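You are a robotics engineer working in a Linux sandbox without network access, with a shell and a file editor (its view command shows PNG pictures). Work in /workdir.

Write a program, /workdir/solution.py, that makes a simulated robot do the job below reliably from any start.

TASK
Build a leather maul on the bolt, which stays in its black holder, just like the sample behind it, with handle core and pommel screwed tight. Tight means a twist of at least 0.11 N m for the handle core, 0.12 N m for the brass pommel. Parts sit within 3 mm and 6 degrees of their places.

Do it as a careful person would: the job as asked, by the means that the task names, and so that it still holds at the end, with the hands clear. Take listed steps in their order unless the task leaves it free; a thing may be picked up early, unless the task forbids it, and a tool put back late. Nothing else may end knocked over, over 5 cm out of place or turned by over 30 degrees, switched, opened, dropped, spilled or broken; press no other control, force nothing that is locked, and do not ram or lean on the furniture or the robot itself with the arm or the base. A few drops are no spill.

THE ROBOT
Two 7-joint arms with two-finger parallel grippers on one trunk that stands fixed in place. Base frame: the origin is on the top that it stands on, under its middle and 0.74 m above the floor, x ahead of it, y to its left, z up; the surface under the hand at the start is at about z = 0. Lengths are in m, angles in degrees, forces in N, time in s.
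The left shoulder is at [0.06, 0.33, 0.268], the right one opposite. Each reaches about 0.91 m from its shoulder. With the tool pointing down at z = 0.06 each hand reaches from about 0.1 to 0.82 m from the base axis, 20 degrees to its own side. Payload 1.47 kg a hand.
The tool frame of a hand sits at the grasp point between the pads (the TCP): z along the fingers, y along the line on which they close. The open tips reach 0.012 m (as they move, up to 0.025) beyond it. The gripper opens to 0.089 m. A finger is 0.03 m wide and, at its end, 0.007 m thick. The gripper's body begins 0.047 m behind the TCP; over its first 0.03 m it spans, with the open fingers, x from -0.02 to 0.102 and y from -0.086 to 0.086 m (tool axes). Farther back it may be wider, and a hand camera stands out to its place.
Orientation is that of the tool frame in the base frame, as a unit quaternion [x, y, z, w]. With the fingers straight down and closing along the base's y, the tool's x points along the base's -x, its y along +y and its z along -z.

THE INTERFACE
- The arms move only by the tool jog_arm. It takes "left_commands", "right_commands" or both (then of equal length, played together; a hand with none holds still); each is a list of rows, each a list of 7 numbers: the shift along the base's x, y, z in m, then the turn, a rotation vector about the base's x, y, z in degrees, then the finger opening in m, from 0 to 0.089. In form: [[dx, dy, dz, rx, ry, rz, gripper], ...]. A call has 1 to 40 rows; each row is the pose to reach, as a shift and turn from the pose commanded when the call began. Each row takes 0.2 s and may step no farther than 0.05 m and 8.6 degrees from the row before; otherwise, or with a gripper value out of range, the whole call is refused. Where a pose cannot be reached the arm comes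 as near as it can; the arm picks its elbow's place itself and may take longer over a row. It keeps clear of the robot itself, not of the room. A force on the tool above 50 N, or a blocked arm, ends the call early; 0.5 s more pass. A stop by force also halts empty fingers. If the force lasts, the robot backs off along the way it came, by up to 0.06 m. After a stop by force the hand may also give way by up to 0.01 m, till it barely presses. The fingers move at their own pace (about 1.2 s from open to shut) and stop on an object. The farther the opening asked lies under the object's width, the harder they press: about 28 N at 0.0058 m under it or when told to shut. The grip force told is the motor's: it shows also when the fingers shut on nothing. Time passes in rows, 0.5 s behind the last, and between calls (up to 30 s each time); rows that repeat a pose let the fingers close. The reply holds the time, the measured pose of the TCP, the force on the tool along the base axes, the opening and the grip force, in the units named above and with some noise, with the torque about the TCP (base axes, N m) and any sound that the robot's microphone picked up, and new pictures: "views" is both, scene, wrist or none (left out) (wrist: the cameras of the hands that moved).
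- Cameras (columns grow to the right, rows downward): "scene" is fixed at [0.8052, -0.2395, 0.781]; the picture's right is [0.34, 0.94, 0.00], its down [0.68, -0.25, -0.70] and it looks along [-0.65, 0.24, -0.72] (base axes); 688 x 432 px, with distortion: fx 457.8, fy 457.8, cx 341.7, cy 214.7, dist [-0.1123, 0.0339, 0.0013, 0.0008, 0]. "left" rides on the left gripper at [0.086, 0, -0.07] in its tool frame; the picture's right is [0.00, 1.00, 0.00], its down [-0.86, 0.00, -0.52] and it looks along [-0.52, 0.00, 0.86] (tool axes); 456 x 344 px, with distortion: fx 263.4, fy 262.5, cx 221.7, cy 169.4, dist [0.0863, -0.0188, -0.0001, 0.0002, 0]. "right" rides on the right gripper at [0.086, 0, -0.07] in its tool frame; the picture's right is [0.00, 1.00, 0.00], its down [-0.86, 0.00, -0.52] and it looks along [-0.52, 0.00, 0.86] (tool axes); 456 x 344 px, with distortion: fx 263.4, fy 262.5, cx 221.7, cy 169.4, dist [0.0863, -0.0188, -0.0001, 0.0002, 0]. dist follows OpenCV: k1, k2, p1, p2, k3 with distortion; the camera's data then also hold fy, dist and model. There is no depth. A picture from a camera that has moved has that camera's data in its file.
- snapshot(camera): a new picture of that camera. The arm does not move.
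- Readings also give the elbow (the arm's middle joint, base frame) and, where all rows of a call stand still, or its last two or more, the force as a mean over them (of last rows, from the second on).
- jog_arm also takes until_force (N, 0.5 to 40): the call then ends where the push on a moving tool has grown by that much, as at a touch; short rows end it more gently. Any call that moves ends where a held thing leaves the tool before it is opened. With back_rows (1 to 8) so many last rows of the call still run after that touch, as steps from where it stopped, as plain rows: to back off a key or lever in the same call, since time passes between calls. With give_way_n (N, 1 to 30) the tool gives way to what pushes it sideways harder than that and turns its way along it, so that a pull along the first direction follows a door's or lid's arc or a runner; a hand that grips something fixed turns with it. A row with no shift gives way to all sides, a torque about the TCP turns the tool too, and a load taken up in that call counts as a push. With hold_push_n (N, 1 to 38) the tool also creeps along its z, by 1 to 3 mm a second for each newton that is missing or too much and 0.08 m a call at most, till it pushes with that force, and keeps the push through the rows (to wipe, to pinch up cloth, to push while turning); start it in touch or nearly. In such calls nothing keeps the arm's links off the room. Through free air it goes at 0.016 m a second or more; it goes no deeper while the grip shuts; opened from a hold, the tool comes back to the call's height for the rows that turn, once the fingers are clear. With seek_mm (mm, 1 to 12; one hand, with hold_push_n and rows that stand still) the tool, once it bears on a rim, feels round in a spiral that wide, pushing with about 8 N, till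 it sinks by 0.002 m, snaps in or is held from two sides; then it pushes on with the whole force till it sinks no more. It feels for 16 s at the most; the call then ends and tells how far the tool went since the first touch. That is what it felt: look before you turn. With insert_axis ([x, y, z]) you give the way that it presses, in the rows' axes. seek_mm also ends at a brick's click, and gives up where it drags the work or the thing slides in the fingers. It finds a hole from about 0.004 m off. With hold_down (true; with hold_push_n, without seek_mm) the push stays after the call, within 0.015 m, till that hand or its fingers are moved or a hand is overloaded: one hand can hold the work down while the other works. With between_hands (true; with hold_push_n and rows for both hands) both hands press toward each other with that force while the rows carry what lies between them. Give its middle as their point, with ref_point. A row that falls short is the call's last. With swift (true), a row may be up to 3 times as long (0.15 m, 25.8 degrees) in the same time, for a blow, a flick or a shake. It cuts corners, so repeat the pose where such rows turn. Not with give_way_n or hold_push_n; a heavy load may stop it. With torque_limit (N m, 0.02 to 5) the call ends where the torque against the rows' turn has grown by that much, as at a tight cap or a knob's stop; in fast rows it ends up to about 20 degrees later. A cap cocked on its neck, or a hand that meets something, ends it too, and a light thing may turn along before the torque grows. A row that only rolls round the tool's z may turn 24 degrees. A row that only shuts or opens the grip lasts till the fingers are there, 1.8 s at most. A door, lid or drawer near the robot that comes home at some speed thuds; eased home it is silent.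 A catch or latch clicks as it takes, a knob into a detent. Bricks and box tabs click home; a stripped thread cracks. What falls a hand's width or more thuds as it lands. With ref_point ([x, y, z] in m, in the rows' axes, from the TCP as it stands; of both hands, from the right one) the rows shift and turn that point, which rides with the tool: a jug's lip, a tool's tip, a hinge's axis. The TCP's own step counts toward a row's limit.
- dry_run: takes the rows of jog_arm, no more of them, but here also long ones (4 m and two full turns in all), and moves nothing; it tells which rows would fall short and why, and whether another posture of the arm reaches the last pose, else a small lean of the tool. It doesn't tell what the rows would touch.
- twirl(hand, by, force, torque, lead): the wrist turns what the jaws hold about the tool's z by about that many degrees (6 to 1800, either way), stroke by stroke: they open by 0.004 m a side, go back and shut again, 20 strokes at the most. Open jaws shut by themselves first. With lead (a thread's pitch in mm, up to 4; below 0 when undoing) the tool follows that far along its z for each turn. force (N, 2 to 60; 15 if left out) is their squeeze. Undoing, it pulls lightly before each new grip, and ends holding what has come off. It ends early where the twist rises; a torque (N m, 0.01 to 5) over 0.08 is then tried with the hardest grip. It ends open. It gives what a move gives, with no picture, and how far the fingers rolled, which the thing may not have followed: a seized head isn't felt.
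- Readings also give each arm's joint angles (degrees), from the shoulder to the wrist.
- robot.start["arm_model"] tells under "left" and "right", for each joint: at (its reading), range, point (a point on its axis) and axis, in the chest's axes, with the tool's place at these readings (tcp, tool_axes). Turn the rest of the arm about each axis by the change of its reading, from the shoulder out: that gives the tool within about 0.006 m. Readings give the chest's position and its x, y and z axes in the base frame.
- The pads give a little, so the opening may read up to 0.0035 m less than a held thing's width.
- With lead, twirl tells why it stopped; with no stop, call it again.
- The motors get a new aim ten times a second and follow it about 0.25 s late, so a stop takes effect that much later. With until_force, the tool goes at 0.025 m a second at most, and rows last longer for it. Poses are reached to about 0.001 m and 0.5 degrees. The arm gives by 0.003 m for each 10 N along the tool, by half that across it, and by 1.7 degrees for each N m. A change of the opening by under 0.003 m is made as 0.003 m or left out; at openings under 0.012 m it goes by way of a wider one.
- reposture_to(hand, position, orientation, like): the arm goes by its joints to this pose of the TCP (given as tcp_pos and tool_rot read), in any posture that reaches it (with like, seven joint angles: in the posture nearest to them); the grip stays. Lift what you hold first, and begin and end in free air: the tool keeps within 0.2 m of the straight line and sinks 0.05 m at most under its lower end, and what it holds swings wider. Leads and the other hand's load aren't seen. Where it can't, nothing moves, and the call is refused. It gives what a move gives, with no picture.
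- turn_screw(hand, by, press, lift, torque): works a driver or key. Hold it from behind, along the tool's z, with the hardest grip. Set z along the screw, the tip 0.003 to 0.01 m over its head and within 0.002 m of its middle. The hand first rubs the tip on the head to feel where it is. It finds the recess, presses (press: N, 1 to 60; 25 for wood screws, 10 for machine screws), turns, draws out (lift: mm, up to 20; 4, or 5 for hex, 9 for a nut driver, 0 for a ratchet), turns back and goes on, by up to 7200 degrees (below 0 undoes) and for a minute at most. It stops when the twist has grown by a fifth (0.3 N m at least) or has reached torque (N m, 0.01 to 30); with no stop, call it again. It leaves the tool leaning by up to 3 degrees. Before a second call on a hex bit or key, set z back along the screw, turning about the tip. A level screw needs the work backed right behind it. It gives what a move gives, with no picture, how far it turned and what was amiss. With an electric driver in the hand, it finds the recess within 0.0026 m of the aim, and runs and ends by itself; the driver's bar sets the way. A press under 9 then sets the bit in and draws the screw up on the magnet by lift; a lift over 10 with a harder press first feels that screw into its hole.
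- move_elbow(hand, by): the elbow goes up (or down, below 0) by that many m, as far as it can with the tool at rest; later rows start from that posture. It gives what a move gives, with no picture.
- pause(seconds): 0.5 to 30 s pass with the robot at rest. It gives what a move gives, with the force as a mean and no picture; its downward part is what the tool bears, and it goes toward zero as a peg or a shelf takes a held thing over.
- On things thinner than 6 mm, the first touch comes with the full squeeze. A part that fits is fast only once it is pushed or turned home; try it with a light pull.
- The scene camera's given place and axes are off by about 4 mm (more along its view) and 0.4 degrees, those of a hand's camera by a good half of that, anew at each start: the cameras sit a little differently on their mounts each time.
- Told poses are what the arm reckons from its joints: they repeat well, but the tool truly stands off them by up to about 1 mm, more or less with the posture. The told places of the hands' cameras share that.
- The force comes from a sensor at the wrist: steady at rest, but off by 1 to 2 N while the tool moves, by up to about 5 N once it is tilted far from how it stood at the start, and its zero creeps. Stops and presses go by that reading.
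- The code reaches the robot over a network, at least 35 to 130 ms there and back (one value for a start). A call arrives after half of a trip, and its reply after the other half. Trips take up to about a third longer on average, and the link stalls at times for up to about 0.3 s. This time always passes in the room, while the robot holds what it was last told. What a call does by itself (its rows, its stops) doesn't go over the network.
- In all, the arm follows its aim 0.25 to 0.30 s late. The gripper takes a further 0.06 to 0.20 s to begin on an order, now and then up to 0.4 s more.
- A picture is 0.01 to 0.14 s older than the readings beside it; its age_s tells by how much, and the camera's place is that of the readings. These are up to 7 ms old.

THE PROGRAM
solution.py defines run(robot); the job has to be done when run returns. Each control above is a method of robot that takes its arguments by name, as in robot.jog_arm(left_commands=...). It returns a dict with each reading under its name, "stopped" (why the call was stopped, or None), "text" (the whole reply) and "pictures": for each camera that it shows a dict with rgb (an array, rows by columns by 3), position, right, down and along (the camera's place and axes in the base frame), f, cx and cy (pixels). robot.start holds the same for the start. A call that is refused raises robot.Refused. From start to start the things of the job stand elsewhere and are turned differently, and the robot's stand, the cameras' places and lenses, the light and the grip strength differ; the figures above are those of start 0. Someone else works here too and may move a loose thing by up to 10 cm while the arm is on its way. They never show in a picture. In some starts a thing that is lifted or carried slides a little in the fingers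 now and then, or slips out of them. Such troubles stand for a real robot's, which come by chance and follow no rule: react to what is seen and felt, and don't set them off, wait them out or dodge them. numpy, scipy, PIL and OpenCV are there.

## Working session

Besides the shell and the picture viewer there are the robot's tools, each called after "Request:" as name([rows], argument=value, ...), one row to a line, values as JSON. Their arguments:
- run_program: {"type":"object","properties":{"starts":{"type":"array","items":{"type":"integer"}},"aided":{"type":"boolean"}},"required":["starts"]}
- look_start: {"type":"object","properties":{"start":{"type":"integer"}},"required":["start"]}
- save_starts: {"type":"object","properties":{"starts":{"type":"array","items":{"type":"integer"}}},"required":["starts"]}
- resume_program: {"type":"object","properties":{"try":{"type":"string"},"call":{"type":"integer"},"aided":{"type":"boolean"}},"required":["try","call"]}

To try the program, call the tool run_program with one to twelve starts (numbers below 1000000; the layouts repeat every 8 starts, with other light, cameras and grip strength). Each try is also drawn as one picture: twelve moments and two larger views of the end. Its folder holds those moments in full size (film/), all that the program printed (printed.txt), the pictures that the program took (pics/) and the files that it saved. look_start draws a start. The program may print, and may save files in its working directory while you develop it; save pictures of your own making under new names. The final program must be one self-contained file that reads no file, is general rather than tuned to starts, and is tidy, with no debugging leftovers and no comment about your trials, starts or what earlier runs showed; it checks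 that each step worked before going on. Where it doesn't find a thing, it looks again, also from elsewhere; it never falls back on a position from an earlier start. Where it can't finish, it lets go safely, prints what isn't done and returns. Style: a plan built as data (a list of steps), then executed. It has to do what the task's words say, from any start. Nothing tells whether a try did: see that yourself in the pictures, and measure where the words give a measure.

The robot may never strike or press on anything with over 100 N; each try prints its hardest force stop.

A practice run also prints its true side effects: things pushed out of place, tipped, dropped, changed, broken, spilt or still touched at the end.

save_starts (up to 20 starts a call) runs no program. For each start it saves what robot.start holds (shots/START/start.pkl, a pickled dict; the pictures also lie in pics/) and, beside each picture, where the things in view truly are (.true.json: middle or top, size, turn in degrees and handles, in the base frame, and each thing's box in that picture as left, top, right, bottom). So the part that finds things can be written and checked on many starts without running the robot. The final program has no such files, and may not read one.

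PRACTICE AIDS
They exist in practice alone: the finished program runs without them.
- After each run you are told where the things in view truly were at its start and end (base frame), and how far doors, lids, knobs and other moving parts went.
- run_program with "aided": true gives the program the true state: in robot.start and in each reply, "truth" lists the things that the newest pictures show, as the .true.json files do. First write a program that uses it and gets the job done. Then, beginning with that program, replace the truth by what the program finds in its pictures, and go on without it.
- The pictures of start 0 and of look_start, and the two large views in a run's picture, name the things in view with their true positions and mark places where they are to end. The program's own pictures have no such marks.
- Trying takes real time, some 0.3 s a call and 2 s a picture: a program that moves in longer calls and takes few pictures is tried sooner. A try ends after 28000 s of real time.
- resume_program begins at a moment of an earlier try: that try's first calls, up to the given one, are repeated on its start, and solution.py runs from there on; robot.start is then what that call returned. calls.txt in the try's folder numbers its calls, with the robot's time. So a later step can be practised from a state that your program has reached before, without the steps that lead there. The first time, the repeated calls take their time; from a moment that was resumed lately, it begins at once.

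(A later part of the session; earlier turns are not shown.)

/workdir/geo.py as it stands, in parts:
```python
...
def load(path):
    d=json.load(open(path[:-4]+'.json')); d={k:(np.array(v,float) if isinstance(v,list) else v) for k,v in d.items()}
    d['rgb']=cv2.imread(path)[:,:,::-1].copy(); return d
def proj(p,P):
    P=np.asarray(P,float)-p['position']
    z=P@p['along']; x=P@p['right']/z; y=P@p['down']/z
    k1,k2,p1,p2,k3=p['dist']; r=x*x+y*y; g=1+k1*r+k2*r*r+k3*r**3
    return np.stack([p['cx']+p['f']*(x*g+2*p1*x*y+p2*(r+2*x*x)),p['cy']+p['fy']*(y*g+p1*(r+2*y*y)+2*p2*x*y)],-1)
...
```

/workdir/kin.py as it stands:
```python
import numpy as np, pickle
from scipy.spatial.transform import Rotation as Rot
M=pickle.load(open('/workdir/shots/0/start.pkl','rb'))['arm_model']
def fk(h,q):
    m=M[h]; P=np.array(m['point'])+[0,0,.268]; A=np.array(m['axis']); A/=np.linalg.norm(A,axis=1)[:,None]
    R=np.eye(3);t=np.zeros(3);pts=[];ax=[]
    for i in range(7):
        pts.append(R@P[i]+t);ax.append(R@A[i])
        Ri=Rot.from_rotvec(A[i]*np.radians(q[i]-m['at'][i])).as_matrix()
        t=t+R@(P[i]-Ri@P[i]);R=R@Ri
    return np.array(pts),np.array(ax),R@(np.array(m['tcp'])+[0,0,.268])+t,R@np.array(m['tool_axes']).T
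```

View /workdir/tmp/z.png

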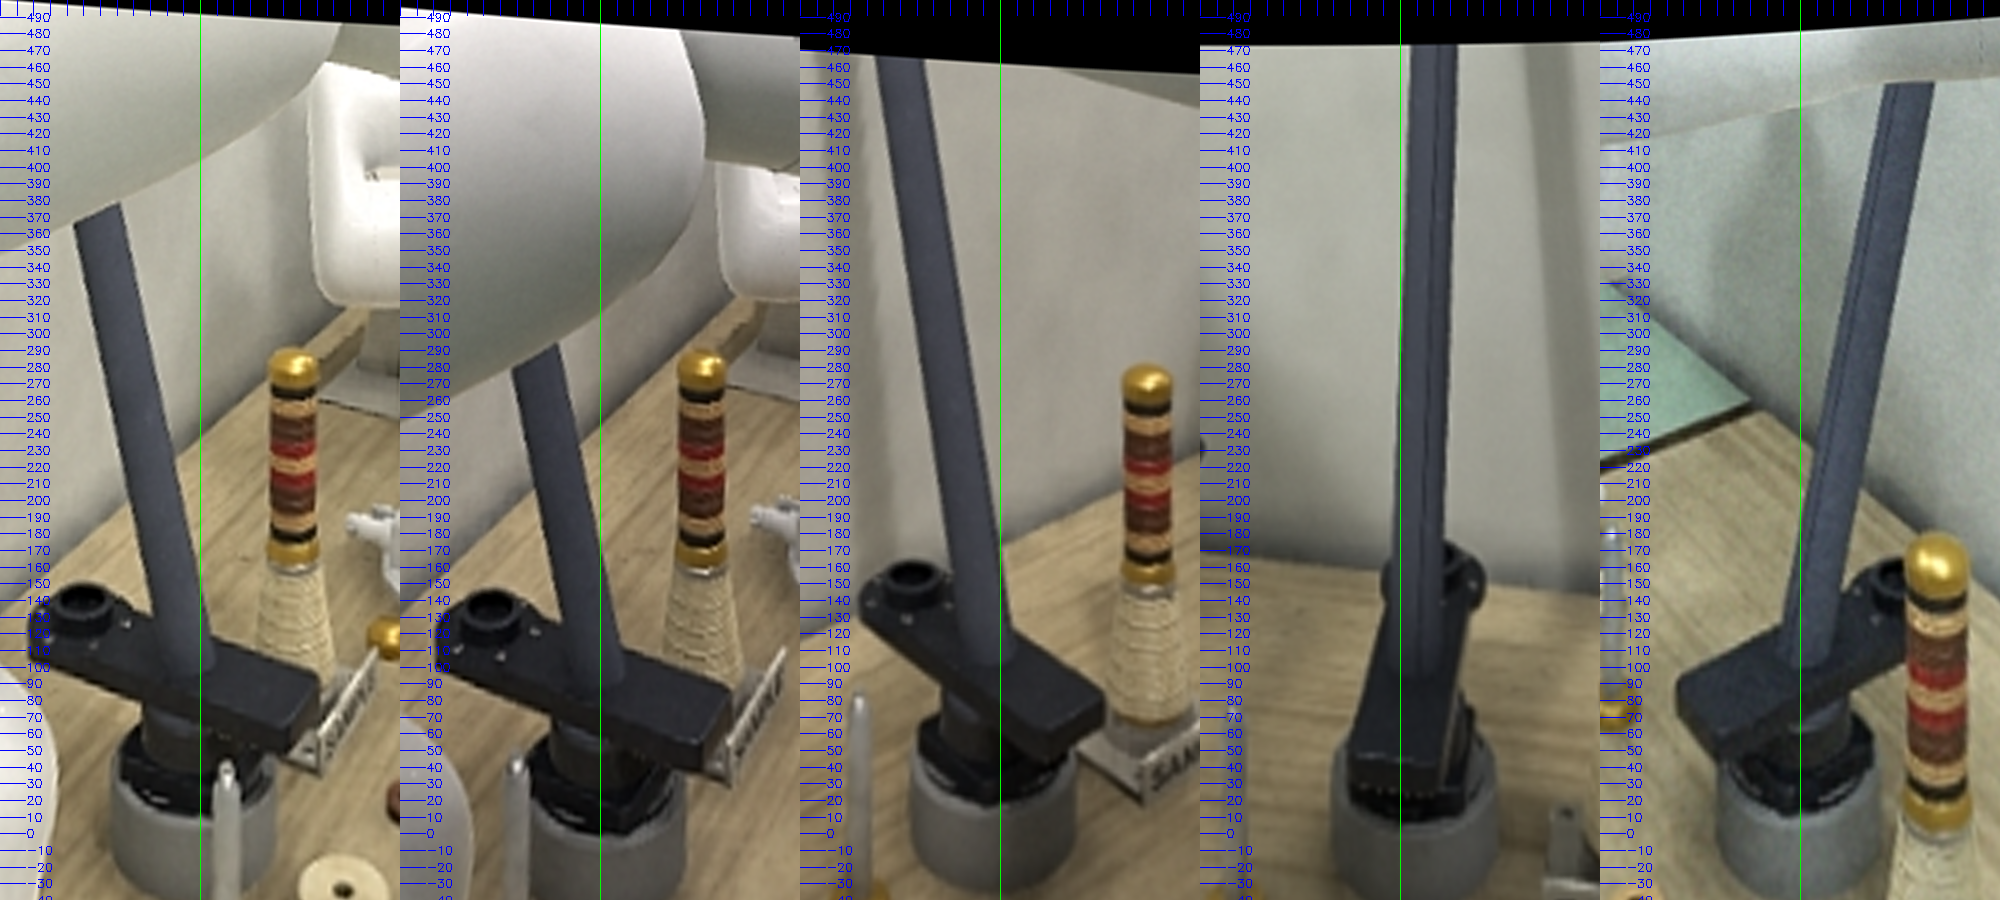

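```bash
cd /workdir; cat > arm.py <<'EOF'
import numpy as np
from scipy.spatial.transform import Rotation as Rot
from kin import M
# capsules in the all-zero posture, from the shoulder: link, a, b, ra
CAPS=[(1,(0,0,-0.11),(0,0.05,-0.06),0.047),(1,(0,0.05,-0.06),(0,0.075,0),0.05),
      (2,(0,-0.005,0),(0,0.0,0.0),0.052),(2,(0,0,0),(0,0,0.18),0.047),
      (3,(0,0,0.18),(0.0525,-0.055,0.293),0.045),
      (4,(0.0525,0.0,0.293),(-0.025,0,0.37),0.045),(4,(-0.025,0,0.37),(-0.025,0,0.46),0.04),
      (5,(-0.025,0,0.46),(-0.025,0.06,0.56),0.036),(5,(-0.025,0.06,0.56),(-0.025,0.05,0.6355),0.04),
      (6,(-0.025,0,0.6355),(-0.101,0,0.6355),0.04),(6,(-0.101,0,0.6355),(-0.101,0,0.7325),0.039)]
PT=np.array([[0,0,0],[0,0,0],[0,0,.293],[.0525,0,.293],[-.025,0,.6355],[-.025,0,.6355],[-.101,0,.7325]])
def frames(h,q):
    s=-1 if h=='left' else 1
    R=np.eye(3);t=np.array([.06,-.33*s,.268]);out=[(R,t)]
    for i in range(7):
        a=np.array([0,0,s]) if i%2==0 else np.array([0,1,0])
        Ri=Rot.from_rotvec(a*np.radians(q[i])).as_matrix()
        t=t+R@(PT[i]-Ri@PT[i]);R=R@Ri;out.append((R,t))
    return out
def draw(p,im,h,q,sc,caps=CAPS):
    import cv2
    from geo import proj
    F=frames(h,q)
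    cols=[(0,0,255),(0,160,0),(255,0,0),(0,160,255),(255,0,255),(160,160,0),(0,0,0)]
    for l,a,b,r in caps:
        R,t=F[l];m=np.zeros(im.shape[:2],np.uint8)
        for f in np.linspace(0,1,12):
            c=R@(np.array(a)*(1-f)+np.array(b)*f)+t
            d=c-p['position'];d/=np.linalg.norm(d);u=np.cross(d,[0,0,1]);u/=np.linalg.norm(u);v=np.cross(d,u)
            an=np.linspace(0,6.283,24)[:,None]
            cv2.fillPoly(m,[np.round((proj(p,c+r*(np.cos(an)*u+np.sin(an)*v))+.5)*sc).astype(np.int32)],1)
        cv2.drawContours(im,cv2.findContours(m,0,1)[0],-1,cols[l-1],1)
EOF
cat > ov.py <<'EOF'
from arm import *; from geo import *; import pickle,sys
ims=[]
for s in map(int,sys.argv[1:]):
    d=pickle.load(open(f'shots/{s}/start.pkl','rb')); p=d['pictures']['scene']; sc=2
    im=cv2.resize(p['rgb'][:,:,::-1],None,fx=sc,fy=sc,interpolation=cv2.INTER_CUBIC)
    for h in ('left','right'): draw(p,im,h,d[h+'_joint angles'],sc)
    ims.append(im[:700,:1000] if s!=3 else im[:700,200:1200])
cv2.imwrite('tmp/z.png',np.vstack([np.hstack(ims[:2]),np.hstack(ims[2:])]))
EOF
python3 ov.py 4 3 2 13
```

```text
(no output)
```

View /workdir/tmp/z.png

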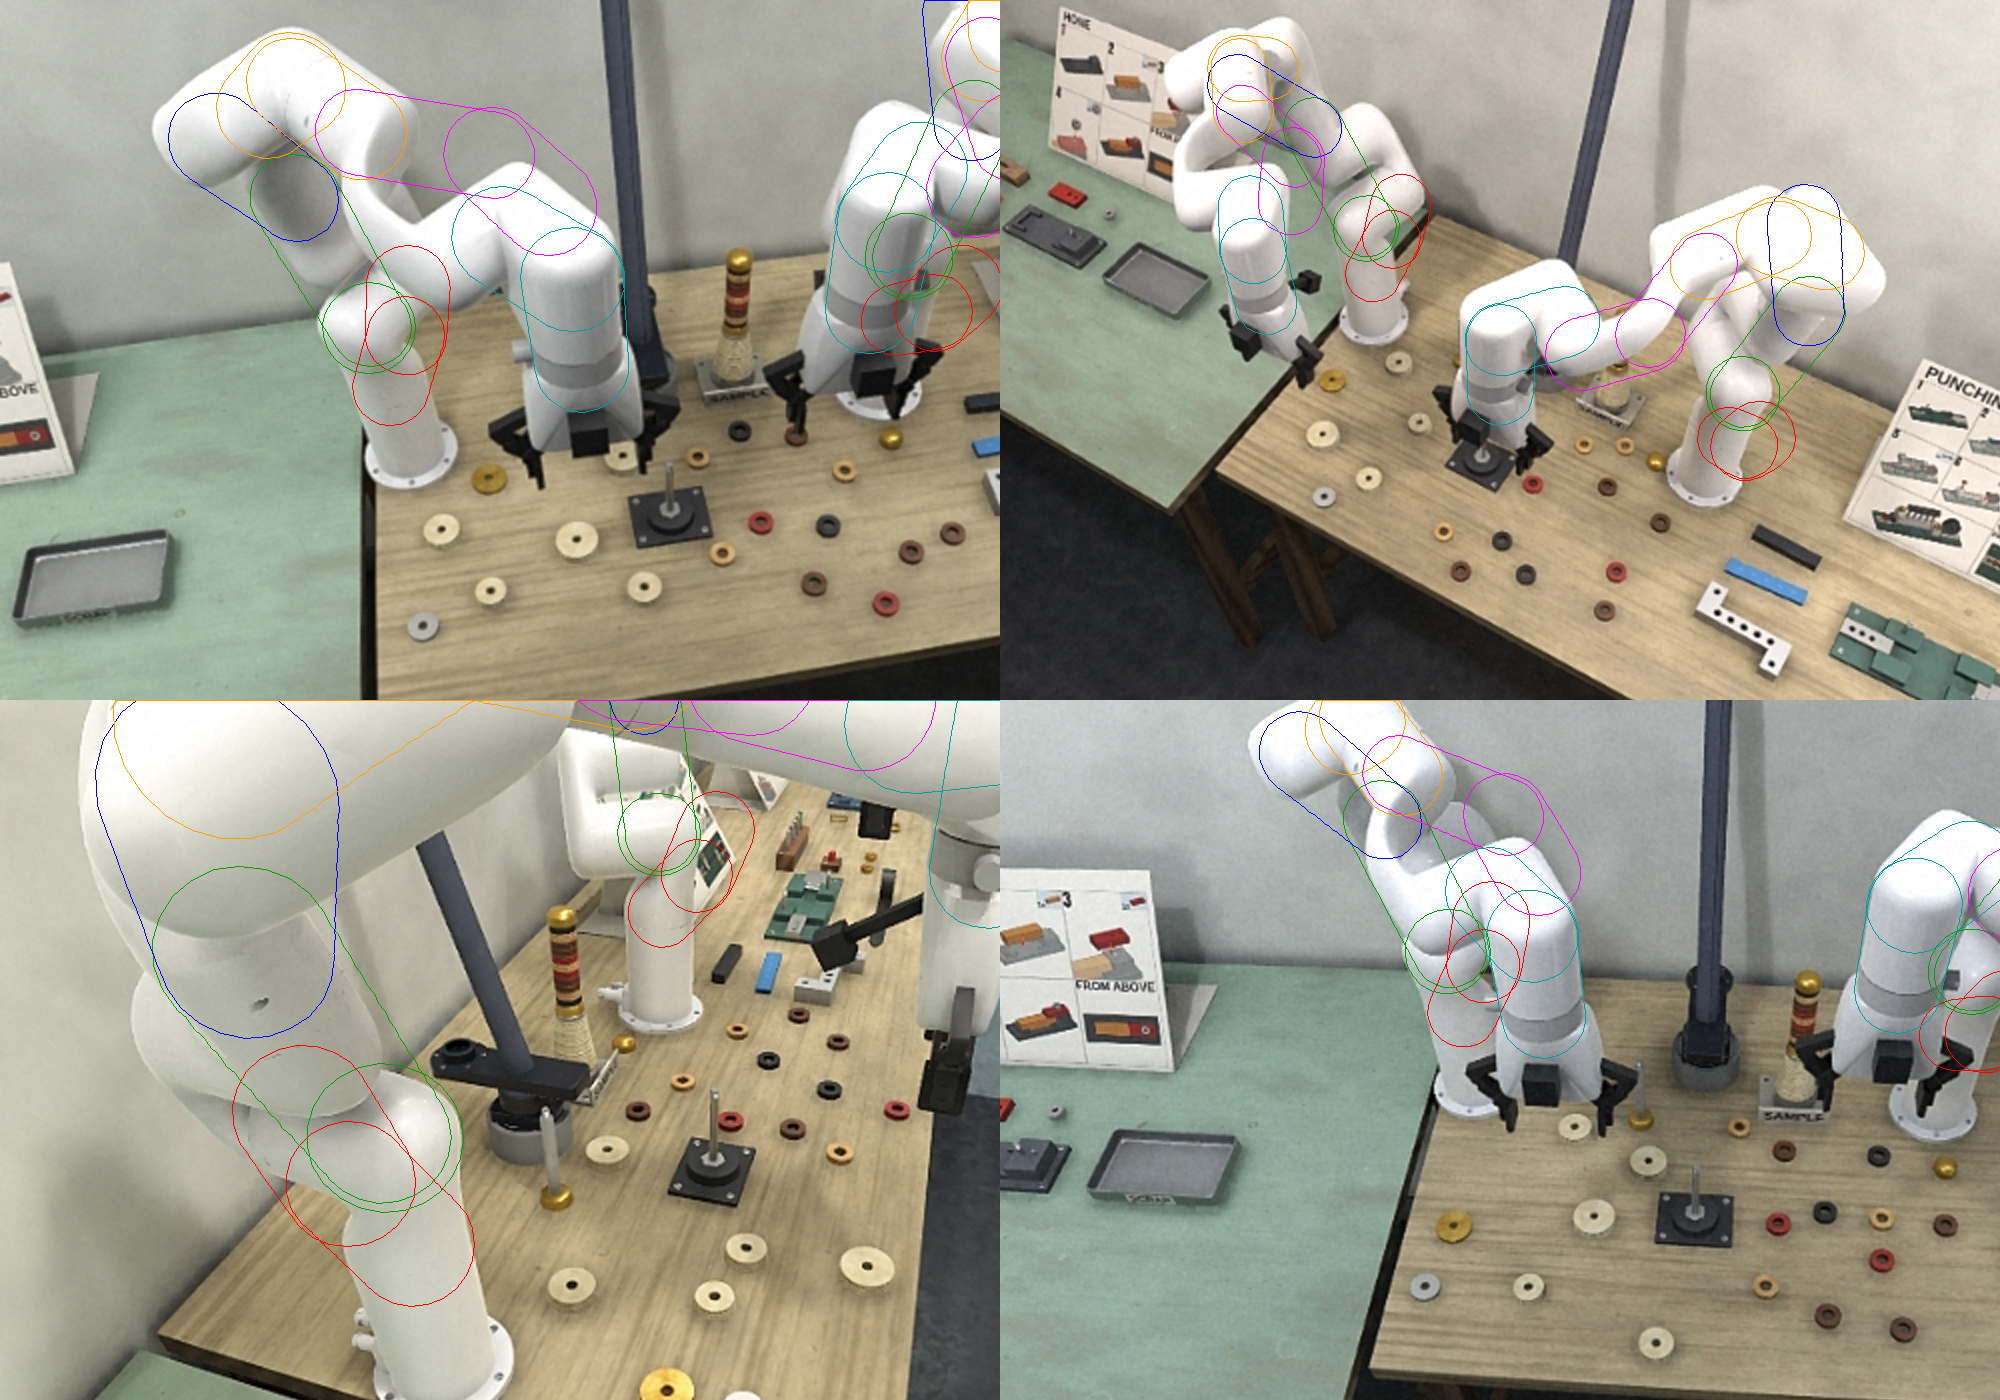

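```bash
cd /workdir; python3 - <<'EOF'
s=open('arm.py').read()
a=s.index('CAPS=');b=s.index('PT=')
s=s[:a]+'''CAPS=[(1,(0,0,-0.11),(0,-0.005,0),0.05),
      (2,(0,0,0),(0,0.08,0),0.052),(2,(0,0.085,0),(0,0.075,0.10),0.042),(2,(0,0.075,0.10),(0,0,0.14),0.046),(2,(0,0,0.14),(0,0,0.2),0.046),
      (3,(0,0,0.2),(0.0525,0.02,0.293),0.05),
      (4,(0.0525,0.02,0.293),(0.0525,-0.07,0.293),0.05),(4,(0.0525,-0.07,0.293),(-0.025,-0.05,0.35),0.042),(4,(-0.025,-0.05,0.35),(-0.025,0,0.39),0.042),(4,(-0.025,0,0.39),(-0.025,0,0.49),0.042),
      (5,(-0.025,0,0.49),(-0.025,-0.065,0.57),0.032),(5,(-0.025,-0.065,0.57),(-0.025,-0.055,0.6355),0.036),
      (6,(-0.025,-0.055,0.6355),(-0.025,0.01,0.6355),0.042),(6,(-0.025,0.01,0.6355),(-0.101,0,0.625),0.042),(6,(-0.101,0,0.625),(-0.101,0,0.7325),0.039)]
'''+s[b:]
s=s.replace("c=R@(np.array(a)*(1-f)+np.array(b)*f)+t","c=R@((np.array(a)*(1-f)+np.array(b)*f)*[1,-1 if h=='left' else 1,1])+t")
open('arm.py','w').write(s)
EOF
python3 ov.py 4 3 2 5
```

```text
(no output)
```

View /workdir/tmp/z.png

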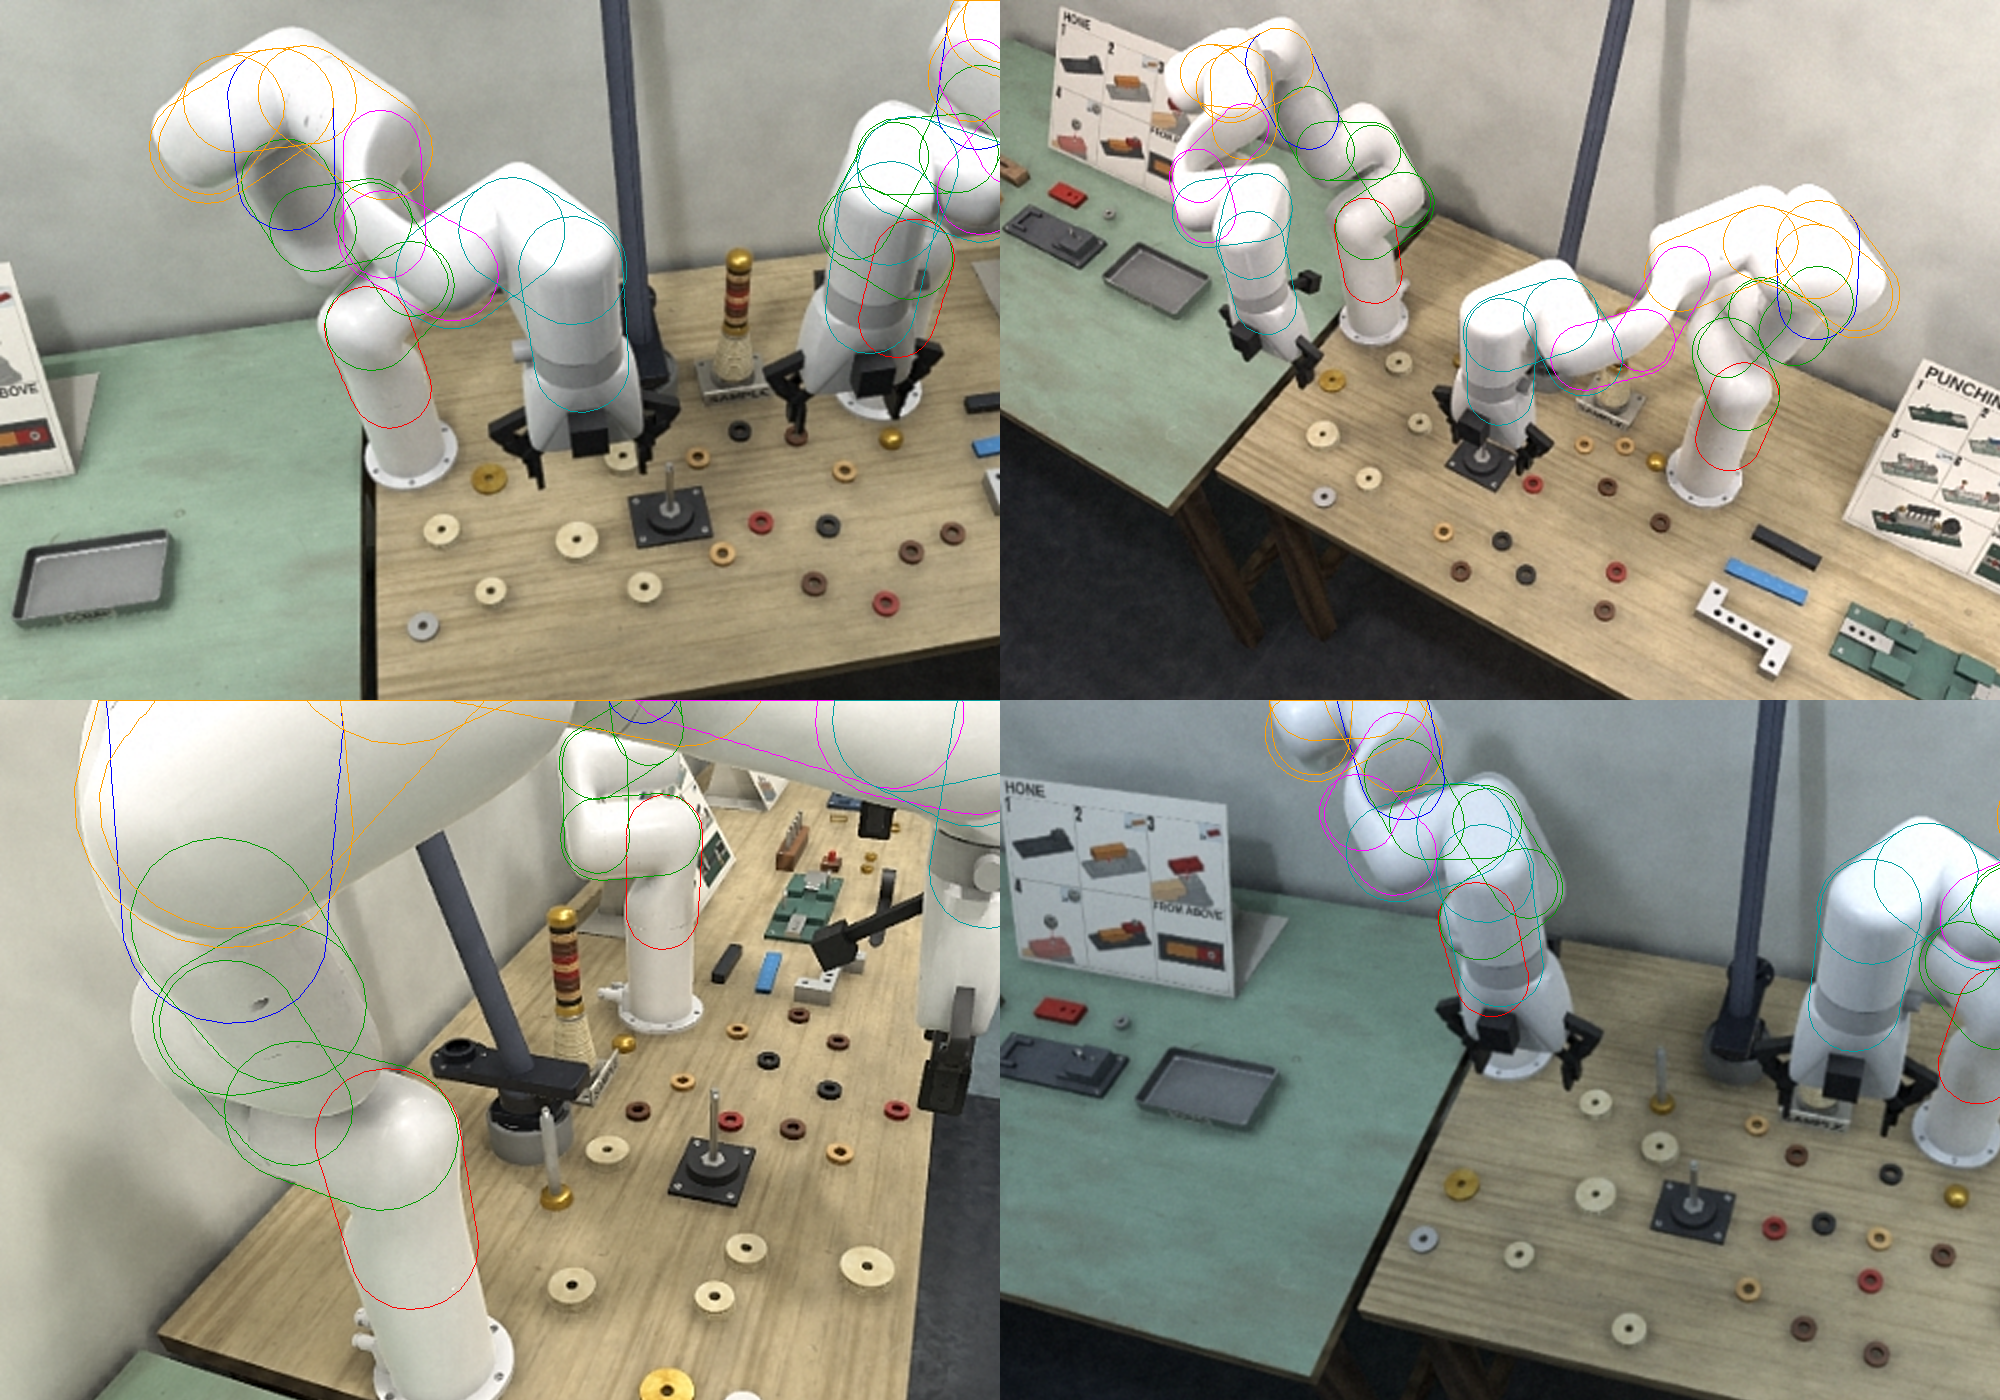

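```bash
cd /workdir; mkdir -p src; cat > src/a_kin.py <<'EOF'
import heapq
from dataclasses import dataclass, field

import cv2
import numpy as np
from scipy.ndimage import map_coordinates, maximum_filter
from scipy.optimize import least_squares, linear_sum_assignment
from scipy.spatial.transform import Rotation

HANDS = ("right", "left")
UP = np.array([0.0, 0.0, 1.0])


class Failed(Exception):
    """A step could not be done."""


# --------------------------------------------------------------------------------------------
# The arms. Figures are those of the right arm with all joints at zero, from its shoulder;
# the left arm is its mirror image.
# --------------------------------------------------------------------------------------------

SHOULDER = np.array([0.06, -0.33, 0.268])
MIRROR = {"right": np.array([1.0, 1.0, 1.0]), "left": np.array([1.0, -1.0, 1.0])}
ELBOW = np.array([0.0525, 0.0, 0.293])
WRIST = np.array([-0.025, 0.0, 0.6355])
TCP = np.array([-0.101, 0.0, 0.8825])
JOINT_POINTS = (np.zeros(3), np.zeros(3), np.zeros(3), ELBOW, WRIST, WRIST, TCP)
TOOL_FLIP = np.array([-1.0, -1.0, 1.0])
JOINT_LOW = np.array([-165.0, -105.0, -165.0, 30.0, -150.0, -80.0, -160.0])
JOINT_HIGH = np.array([165.0, 105.0, 165.0, 174.0, 150.0, 150.0, 160.0])
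PARKED = np.array([95.0, 0.0, -135.0, 105.0, 0.0, 75.0, 0.0])
PALM_DEPTH = 0.047
FULL_OPENING = 0.089

LINK_CAPSULES = (
    (1, (0, 0, -0.20), (0, 0, -0.11), 0.047),
    (1, (0, 0, -0.08), (0, -0.003, 0), 0.050),
    (2, (0, 0.03, 0), (0, 0.085, 0), 0.052),
    (2, (0, 0.088, 0.03), (0, 0.085, 0.10), 0.044),
    (2, (0, 0.05, 0.12), (0, 0, 0.14), 0.048),
    (3, (0, 0, 0.18), (0.0525, 0.02, 0.293), 0.052),
    (4, (0.0525, -0.02, 0.293), (0.0525, -0.07, 0.293), 0.050),
    (4, (0.01, -0.065, 0.31), (-0.025, -0.05, 0.35), 0.046),
    (4, (-0.025, 0, 0.37), (-0.025, 0, 0.49), 0.043),
    (5, (-0.025, -0.03, 0.53), (-0.025, -0.065, 0.57), 0.034),
    (5, (-0.025, -0.06, 0.60), (-0.025, -0.055, 0.6355), 0.038),
    (6, (-0.025, -0.025, 0.6355), (-0.025, 0.008, 0.6355), 0.045),
    (6, (-0.06, 0, 0.625), (-0.095, 0, 0.62), 0.044),
    (6, (-0.101, 0, 0.645), (-0.101, 0, 0.7325), 0.040),
)


def beads(start, end, radius, spacing=0.035):
    """Spheres (x, y, z, radius) along a line."""
    count = int(np.ceil(np.linalg.norm(np.subtract(end, start)) / spacing)) + 1
    return np.column_stack([np.linspace(start, end, count), np.full(count, radius)])


LINK_SPHERES = np.vstack([beads(*capsule[1:]) for capsule in LINK_CAPSULES])
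LINK_OF_SPHERE = np.concatenate([[c[0]] * len(beads(*c[1:])) for c in LINK_CAPSULES])


def unit(v):
    return v / np.maximum(np.linalg.norm(v, axis=-1, keepdims=True), 1e-12)


def dot(a, b):
    return np.sum(a * b, axis=-1)


def wrap(degrees):
    return (degrees + 180.0) % 360.0 - 180.0


def turn(axis, degrees):
    """Rotation matrices about the y or z axis, for any array of angles."""
    c, s = np.cos(np.radians(degrees)), np.sin(np.radians(degrees))
    o, i = np.zeros_like(c), np.ones_like(c)
    cells = {"y": [c, o, s, o, i, o, -s, o, c], "z": [c, -s, o, s, c, o, o, o, i]}[axis]
    return np.stack(cells, axis=-1).reshape(np.shape(c) + (3, 3))


def tool_axes(yaw, tilt=0.0):
    """Fingers down, the camera on the side of `yaw`; a tilt leans the hand away from it."""
    return turn("z", yaw) @ np.diag([1.0, -1.0, -1.0]) @ turn("y", tilt)


def link_frames(joints):
    """Rotation and shift of each link of the right arm, for an array of postures."""
    rot = np.broadcast_to(np.eye(3), (len(joints), 3, 3))
    pos = np.broadcast_to(SHOULDER, (len(joints), 3))
    frames = []
    for i, point in enumerate(JOINT_POINTS):
        turned = rot @ turn("zy"[i % 2], joints[:, i])
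        rot, pos = turned, pos + (rot - turned) @ point
        frames.append((rot, pos))
    return frames


def forward(hand, joints):
    """Places and axes of the tool for an array of postures."""
    rot, pos = link_frames(np.atleast_2d(joints))[-1]
    mirror = MIRROR[hand]
    return (rot @ TCP + pos) * mirror, rot * TOOL_FLIP * np.outer(mirror, mirror)


def inverse(hand, pos, axes, swing, flipped):
    """Postures that reach the poses, or NaN. `swing` sets the wrist round the tool's axis."""
    mirror = MIRROR[hand]
    rot7 = axes * np.outer(mirror, mirror) * TOOL_FLIP
    z6 = rot7[..., 2]
    reach = pos * mirror - SHOULDER
    inward = unit(dot(reach, z6)[..., None] * z6 - reach)
    angle = np.radians(swing)[..., None]
    x6 = np.cos(angle) * inward + np.sin(angle) * np.cross(z6, inward)
    y6 = np.cross(z6, x6)
    q7 = np.arctan2(dot(rot7[..., 0], y6), dot(rot7[..., 0], x6))
    wrist = reach + (WRIST - TCP)[0] * x6 + (WRIST - TCP)[2] * z6
    fore = WRIST - ELBOW
    with np.errstate(invalid="ignore", divide="ignore"):
        bend = np.arccos((dot(wrist, wrist) - ELBOW @ ELBOW - fore @ fore)
                         / (2 * np.linalg.norm(ELBOW) * np.linalg.norm(fore)))
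        q4 = bend + np.arctan2(ELBOW[0], ELBOW[2]) - np.arctan2(fore[0], fore[2])
        rot4 = turn("y", np.degrees(q4))
        local = ELBOW + rot4 @ fore
        slope = np.arctan2(local[..., 0], local[..., 2])
        line = unit(wrist)
        across = unit(y6 - dot(y6, line)[..., None] * line)
        share = (-dot(y6, line) / dot(y6, across) / np.tan(q4 - slope))[..., None]
        outward = share * across + np.sqrt(1 - share ** 2) * np.cross(across, line)
    rot3 = np.stack([outward, np.cross(line, outward), line], axis=-1) @ turn("y", -np.degrees(slope))
    sign = np.where(flipped, -1.0, 1.0)
    q1 = np.arctan2(sign * rot3[..., 1, 2], sign * rot3[..., 0, 2])
    q2 = sign * np.arccos(np.clip(rot3[..., 2, 2], -1, 1))
    q3 = np.arctan2(sign * rot3[..., 2, 1], -sign * rot3[..., 2, 0])
    rest = np.swapaxes(rot3 @ rot4, -1, -2) @ np.stack([x6, y6, z6], axis=-1)
    q5 = np.arctan2(-rest[..., 0, 1], rest[..., 1, 1])
    q6 = np.arctan2(-rest[..., 2, 0], rest[..., 2, 2])
    return np.degrees(np.stack(np.broadcast_arrays(q1, q2, q3, q4, q5, q6, q7), axis=-1))


def in_range(joints):
    return np.all((joints >= JOINT_LOW) & (joints <= JOINT_HIGH), axis=-1)


def tip_reach(opening):
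    """How far the finger tips stand out beyond the TCP; they swing on 55 mm links."""
    return np.sqrt(0.055 ** 2 - (opening / 2 - 0.009) ** 2) - 0.030


def hand_spheres(opening):
    """The gripper as spheres in the tool frame."""
    tip, pad = tip_reach(opening), opening / 2
    half = [(x, pad + 0.0035, tip - 0.004, 0.004) for x in (-0.0115, 0.0, 0.0115)]
    half += [(x, pad + 0.005, tip - 0.016, 0.007) for x in (-0.009, 0.009)]
    half += [(x, pad + 0.007, tip - 0.032, 0.009) for x in (-0.008, 0.008)]
    half += [(0, pad + 0.013, tip - 0.046, 0.015), (0, pad + 0.024, tip - 0.060, 0.013),
             (0, 0.046 + 0.32 * opening, -0.04 - 0.33 * opening, 0.013),
             (0, 0.032, -0.067, 0.022), (0, 0.023, -0.095, 0.030), (0, 0.012, -0.130, 0.038),
             (0, 0.044, -0.168, 0.015)]
    middle = [(0, 0, -0.067, 0.022), (-0.041, 0, -0.100, 0.025), (-0.041, 0, -0.125, 0.025),
              (0.087, 0, -0.072, 0.022), (0.055, 0, -0.100, 0.012)]
    half = np.array(half)
    return np.vstack([half, half * [1, -1, 1, 1], middle])


def arm_spheres(hand, joints, tool_spheres):
    """Centres (posture, sphere, 3) and radii of the links' spheres, then of the tool's."""
    frames = link_frames(joints)
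    centres = [LINK_SPHERES[LINK_OF_SPHERE == i + 1, :3] @ np.swapaxes(rot, 1, 2) + pos[:, None]
               for i, (rot, pos) in enumerate(frames[:6])]
    rot, pos = frames[6]
    on_tool = tool_spheres[:, :3] * MIRROR[hand] * TOOL_FLIP + TCP
    centres.append(on_tool @ np.swapaxes(rot, 1, 2) + pos[:, None])
    radii = np.concatenate([LINK_SPHERES[:, 3], tool_spheres[:, 3]])
    return np.concatenate(centres, axis=1) * MIRROR[hand], radii


# --------------------------------------------------------------------------------------------
# Free space and paths through it
# --------------------------------------------------------------------------------------------

WALL_X = -0.175
TRUNK_SPHERES = np.vstack([beads((0, 0, 0.10), (-0.14, 0, 0.85), 0.020, 0.025),
                           beads((-0.07, 0.008, 0.092), (0.048, 0.008, 0.092), 0.022, 0.02),
                           beads((-0.07, -0.008, 0.092), (0.048, -0.008, 0.092), 0.022, 0.02)])
TRUNK_PILLARS = [(0, 0, 0.050, 0.047), (0, 0, 0.042, 0.085),
                 (0.06, 0.33, 0.064, 0.012), (0.06, -0.33, 0.064, 0.012)]
NEIGHBOURS = ((0.42, 0.07), (0.55, 0.33))   # beyond this |y|, other work stands this high


def sphere_gaps(centres, radii, others, other_radii):
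    squares = (dot(centres, centres)[..., None] + dot(others, others)[..., None, :]
               - 2 * centres @ np.swapaxes(others, -1, -2))
    return np.sqrt(np.maximum(squares, 0)) - radii[:, None] - other_radii


def pillar_gaps(centres, radii, pillars):
    """Gaps to upright cylinders (x, y, radius, top) that stand on the bench."""
    aside = np.hypot(centres[..., 0, None] - pillars[:, 0],
                     centres[..., 1, None] - pillars[:, 1]) - pillars[:, 2]
    above = centres[..., 2, None] - pillars[:, 3]
    outside = np.hypot(np.maximum(aside, 0), np.maximum(above, 0))
    return outside + np.minimum(np.maximum(aside, above), 0) - radii[:, None]


class Space:
    """What one arm has to keep clear of, given the other arm's posture."""

    def __init__(self, hand, other_joints, pillars):
        self.hand = hand
        other = HANDS[1 - HANDS.index(hand)]
        centres, radii = arm_spheres(other, other_joints[None], hand_spheres(FULL_OPENING))
        self.spheres = np.vstack([TRUNK_SPHERES, np.column_stack([centres[0], radii])])
        self.pillars = np.array(TRUNK_PILLARS + list(pillars), float)

    def clearance(self, joints, tool_spheres, bench=True):
        """The least gap at each posture. The links are known less exactly than the hand."""
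        centres, radii = arm_spheres(self.hand, np.atleast_2d(joints), tool_spheres)
        link = np.concatenate([LINK_OF_SPHERE, np.full(len(tool_spheres), 7)])
        radii = radii + np.where(link < 7, 0.004, 0.0)
        own, outer, moving = link <= 2, link >= 5, link >= 2
        c, r = centres[:, moving], radii[moving]
        gaps = [sphere_gaps(c, r, self.spheres[:, :3], self.spheres[:, 3]).min(axis=(1, 2)),
                sphere_gaps(centres[:, outer], radii[outer], centres[:, own], radii[own]).min(axis=(1, 2)),
                pillar_gaps(centres[:, outer], radii[outer], self.pillars).min(axis=(1, 2)),
                (c[..., 0] - r - WALL_X).min(axis=1)]
        for beyond, height in NEIGHBOURS:
            gaps.append((np.maximum(beyond - np.abs(c[..., 1]), c[..., 2] - height) - r).min(axis=1))
        solid = np.ones(len(r), bool) if bench else r > 0.01
        gaps.append((c[:, solid, 2] - r[solid]).min(axis=1))
        return np.min(gaps, axis=0)


def stopovers(hand, start, goal, rng, count):
    """Postures with the fingers down that a path may pass through."""
    ends, _ = forward(hand, np.array([start, goal]))
    pos = rng.uniform((0.16, -0.36, 0.07), (0.48, 0.36, 0.40), (count, 3))
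    near = ends[rng.integers(0, 2, count)] + rng.uniform((0, -0.06, 0), (0.16, 0.06, 0.25), (count, 3))
    pos = np.where(rng.random((count, 1)) < 0.5, near, pos)
    joints = inverse(hand, pos, tool_axes(np.zeros(count)), rng.uniform(-30, 30, count),
                     rng.random(count) < 0.5)
    share = np.clip(rng.uniform(-0.5, 1.5, count), 0, 1)
    joints[:, 6] = start[6] + share * (goal[6] - start[6])
    return joints[in_range(joints)]


def find_path(space, start, goal, tool_spheres, rng, margin=0.025):
    """Postures from start to goal between which the joints can move straight, or None."""
    ends = np.array([start, goal])
    end_pos, _ = forward(space.hand, ends)
    end_gap = space.clearance(ends, tool_spheres)
    end_gap = np.minimum(0.7 * end_gap, end_gap - 0.002)

    def clear(joints):
        pos, _ = forward(space.hand, joints)
        away = np.linalg.norm(pos[:, None] - end_pos, axis=2)
        need = np.minimum(margin, (end_gap + 0.1 * away).min(axis=1))
        return space.clearance(joints, tool_spheres) >= need

    def line_clear(a, b):
        line = np.linspace(a, b, int(np.abs(b - a).max() / 1.5) + 3)
        return clear(line[::6]).all() and clear(line).all()

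    if line_clear(start, goal):
        return [goal]
    for count in (200, 600):
        nodes = stopovers(space.hand, start, goal, rng, count)
        nodes = np.vstack([ends, nodes[clear(nodes)]])
        heights = forward(space.hand, nodes)[0][:, 2]
        cost = np.linalg.norm((nodes[:, None] - nodes) * [1, 1, 0.7, 1, 0.5, 0.5, 0.2], axis=2)
        cost += 10 + 50 * heights
        queue, came_from = [(0.0, 0.0, 0, 0)], {}
        for _ in range(4 * count):
            if not queue:
                break
            _, spent, node, parent = heapq.heappop(queue)
            if node in came_from or (node and not line_clear(nodes[parent], nodes[node])):
                continue
            came_from[node] = parent
            if node == 1:
                path = []
                while node:
                    path.insert(0, nodes[node])
                    node = came_from[node]
                return path
            for i in set(range(len(nodes))) - set(came_from):
                ahead = 0.0 if i == 1 else 1.5 * cost[i, 1]
                heapq.heappush(queue, (spent + cost[node, i] + ahead, spent + cost[node, i], i, node))
    return None

EOF
cat > t_kin.py <<'EOF'
exec(open('src/a_kin.py').read())
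import pickle,time
np.set_printoptions(precision=3,suppress=True,linewidth=150)
L=pickle.load(open('runs/003_start0/log.pkl','rb'))
for o in L[::3]:
    for h in HANDS:
        p,R=forward(h,np.array(o[h+'_joint angles']))
        print(h,(p[0]-o[h+'_tcp_pos'])*1000,(Rotation.from_matrix(R[0])*Rotation.from_quat(o[h+'_tool_rot']).inv()).as_rotvec(degrees=True))
rng=np.random.default_rng(0)
for h in HANDS:
    pos=rng.uniform((0.1,-.3,0),(.45,.3,.3),(1000,3));ax=tool_axes(rng.uniform(-180,180,1000),rng.uniform(-20,50,1000))
    q=inverse(h,pos,ax,rng.uniform(-40,40,1000),rng.random(1000)<.5);ok=np.isfinite(q).all(1)
    p,R=forward(h,q[ok]);print(ok.sum(),abs(p-pos[ok]).max(),abs(R-ax[ok]).max())
print(inverse('right',np.array([.3,-.22,.3]),tool_axes(0.),np.array([-20,0,20.]),True))
print(forward('right',PARKED), tool_axes(0.,30.))
S=Space('right',PARKED,[(0.022,0.13,0.03,0.27)]*20)
t=time.time();c=S.clearance(q[ok],hand_spheres(.05));print(time.time()-t,len(c), S.clearance(PARKED,hand_spheres(.089)))
EOF
python3 t_kin.py
```

```text
right [-0.01   0.306  0.025] [0.007 0.083 0.031]
left [0.218 0.247 0.21 ] [-0.005 -0.026  0.038]
right [-0.287  0.364  0.168] [-0.037 -0.073  0.078]
left [ 0.049 -0.102  0.004] [0.018 0.023 0.018]
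right [-0.187  0.264  0.168] [-0.037 -0.073  0.078]
left [-0.068 -0.119 -0.078] [-0.03   0.049 -0.023]
right [-0.118 -0.581 -0.566] [-0.18   0.075 -0.079]
left [-0.27  -0.442 -0.023] [ 0.032 -0.011 -0.063]
right [ 0.077 -0.048  0.05 ] [-0.063 -0.032 -0.006]
left [-0.27  -0.342 -0.023] [ 0.032 -0.011 -0.063]
931 2.581268532253489e-15 7.13318293321663e-15
935 2.7408630920433552e-15 8.272789686909164e-15Traceback (most recent call last):
  File "/workdir/t_kin.py", line 14, in <module>
    print(inverse('right',np.array([.3,-.22,.3]),tool_axes(0.),np.array([-20,0,20.]),True))
          ~~~~~~~^^^^^^^^^^^^^^^^^^^^^^^^^^^^^^^^^^^^^^^^^^^^^^^^^^^^^^^^^^^^^^^^^^^^^^^^^
  File "<string>", line 137, in inverse
    raise ValueError('all input arrays must have the same shape')
ValueError: all input arrays must have the same shape
```

```bash
cd /workdir; python3 - <<'EOF'
s=open('src/a_kin.py').read()
s=s.replace("np.stack([x6, y6, z6], axis=-1)","np.stack(np.broadcast_arrays(x6, y6, z6), axis=-1)")
open('src/a_kin.py','w').write(s)
EOF
python3 t_kin.py | tail -9
cat > src/x_survey.py <<'EOF'
import pickle
class Rig:
    def __init__(s,robot):
        s.robot=robot; s.last=robot.start; s.log=[]; s.rng=np.random.default_rng(0)
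        s.pillars=[(0.035,0.135,0.06,0.28),(0.23,0,0.5,0.14)]
    def joints(s,h): return np.array(s.last[h+'_joint angles'])
    def space(s,h): return Space(h,s.joints(HANDS[1-HANDS.index(h)]),s.pillars)
    def travel(s,h,goal,maxstep=40):
        q=s.joints(h)
        path=find_path(s.space(h),q,goal,hand_spheres(.089),s.rng)
        for w in path:
            n=int(np.ceil((np.abs(w-q)*[1,1,1,1,1,1,.4]).max()/maxstep))
            for m in np.linspace(q,w,n+1)[1:]:
                p,R=forward(h,m); t=s.last['time_s']; q0=s.joints(h)
                s.last=s.robot.reposture_to(hand=h,position=p[0].tolist(),orientation=Rotation.from_matrix(R[0]).as_quat().tolist(),like=m.tolist())
                print(h,len(path),'dq %.0f dt %.1f'%(abs(m-q0).max(),s.last['time_s']-t),np.round(m),np.round(s.joints(h)-m,1),np.round((s.last[h+'_tcp_pos']-p[0])*1000,1),s.last['stopped'])
            q=w
    def pose_q(s,h,pos,yaw,tilt=0.):
        sw,fl=np.meshgrid(np.arange(-40,41,5.),[False,True]); sw=sw.ravel();fl=fl.ravel()
        q=inverse(h,np.array(pos),tool_axes(float(yaw),float(tilt)),sw,fl); ok=in_range(q); q=q[ok];sw=sw[ok]
        c=s.space(h).clearance(q,hand_spheres(.089))
        cost=-3000*np.minimum(c,.04)+abs(sw)+0.2*np.abs(q-s.joints(h))[:,:6].sum(1)
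        i=cost.argmin(); print('  clearance',round(c[i],3),sw[i]); assert c[i]>0.01
        return q[i]
    def look(s,h,tag):
        o=s.robot.snapshot(camera=h); s.log.append((h,tag,o)); s.last={**s.last,**o}
def run(robot):
    r=Rig(robot)
    try:
        r.travel('left',PARKED)
        for h,m in (('right',-1),('left',1)):
            for k,(pos,yaw,tilt) in enumerate([((0.44,0.2*m,0.27),0,0),((0.28,0.17*m,0.24),0,0),((0.2,0.2*-m,0.26),0,0),((0.24,0.13,0.27),0,-25)]):
                try: q=r.pose_q(h,pos,yaw,tilt)
                except Exception as e: print('skip',k); continue
                r.travel(h,q); r.look(h,k)
            q=r.pose_q(h,(0.26,0,0.20),0)
            for k,d in enumerate((-80,0,80)):
                r.travel(h,q+[0,0,0,0,0,0,d]); r.look(h,10+k)
            r.travel(h,PARKED)
            if h=='right': r.look('scene',20)
        print(r.last['text'])
    finally:
        pickle.dump(r.log,open('log.pkl','wb'))
EOF
cat src/a_kin.py src/x_survey.py > solution.py
```

```text
[[ 59.304 -48.225 -23.325 140.34  -17.225  85.653  44.624]
 [ 24.624 -43.115  -0.    141.09    0.     82.025  24.624]
 [-10.057 -48.225  23.325 140.34   17.225  85.653   4.624]]
(array([[ 0.427, -0.638,  0.3  ]]), array([[[ 0.766, -0.643, -0.   ],
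        [-0.643, -0.766,  0.   ],
        [-0.   , -0.   , -1.   ]]])) [[ 0.866  0.     0.5  ]
 [ 0.    -1.     0.   ]
 [ 0.5    0.    -0.866]]
0.746650218963623 935 [-0.042]
```

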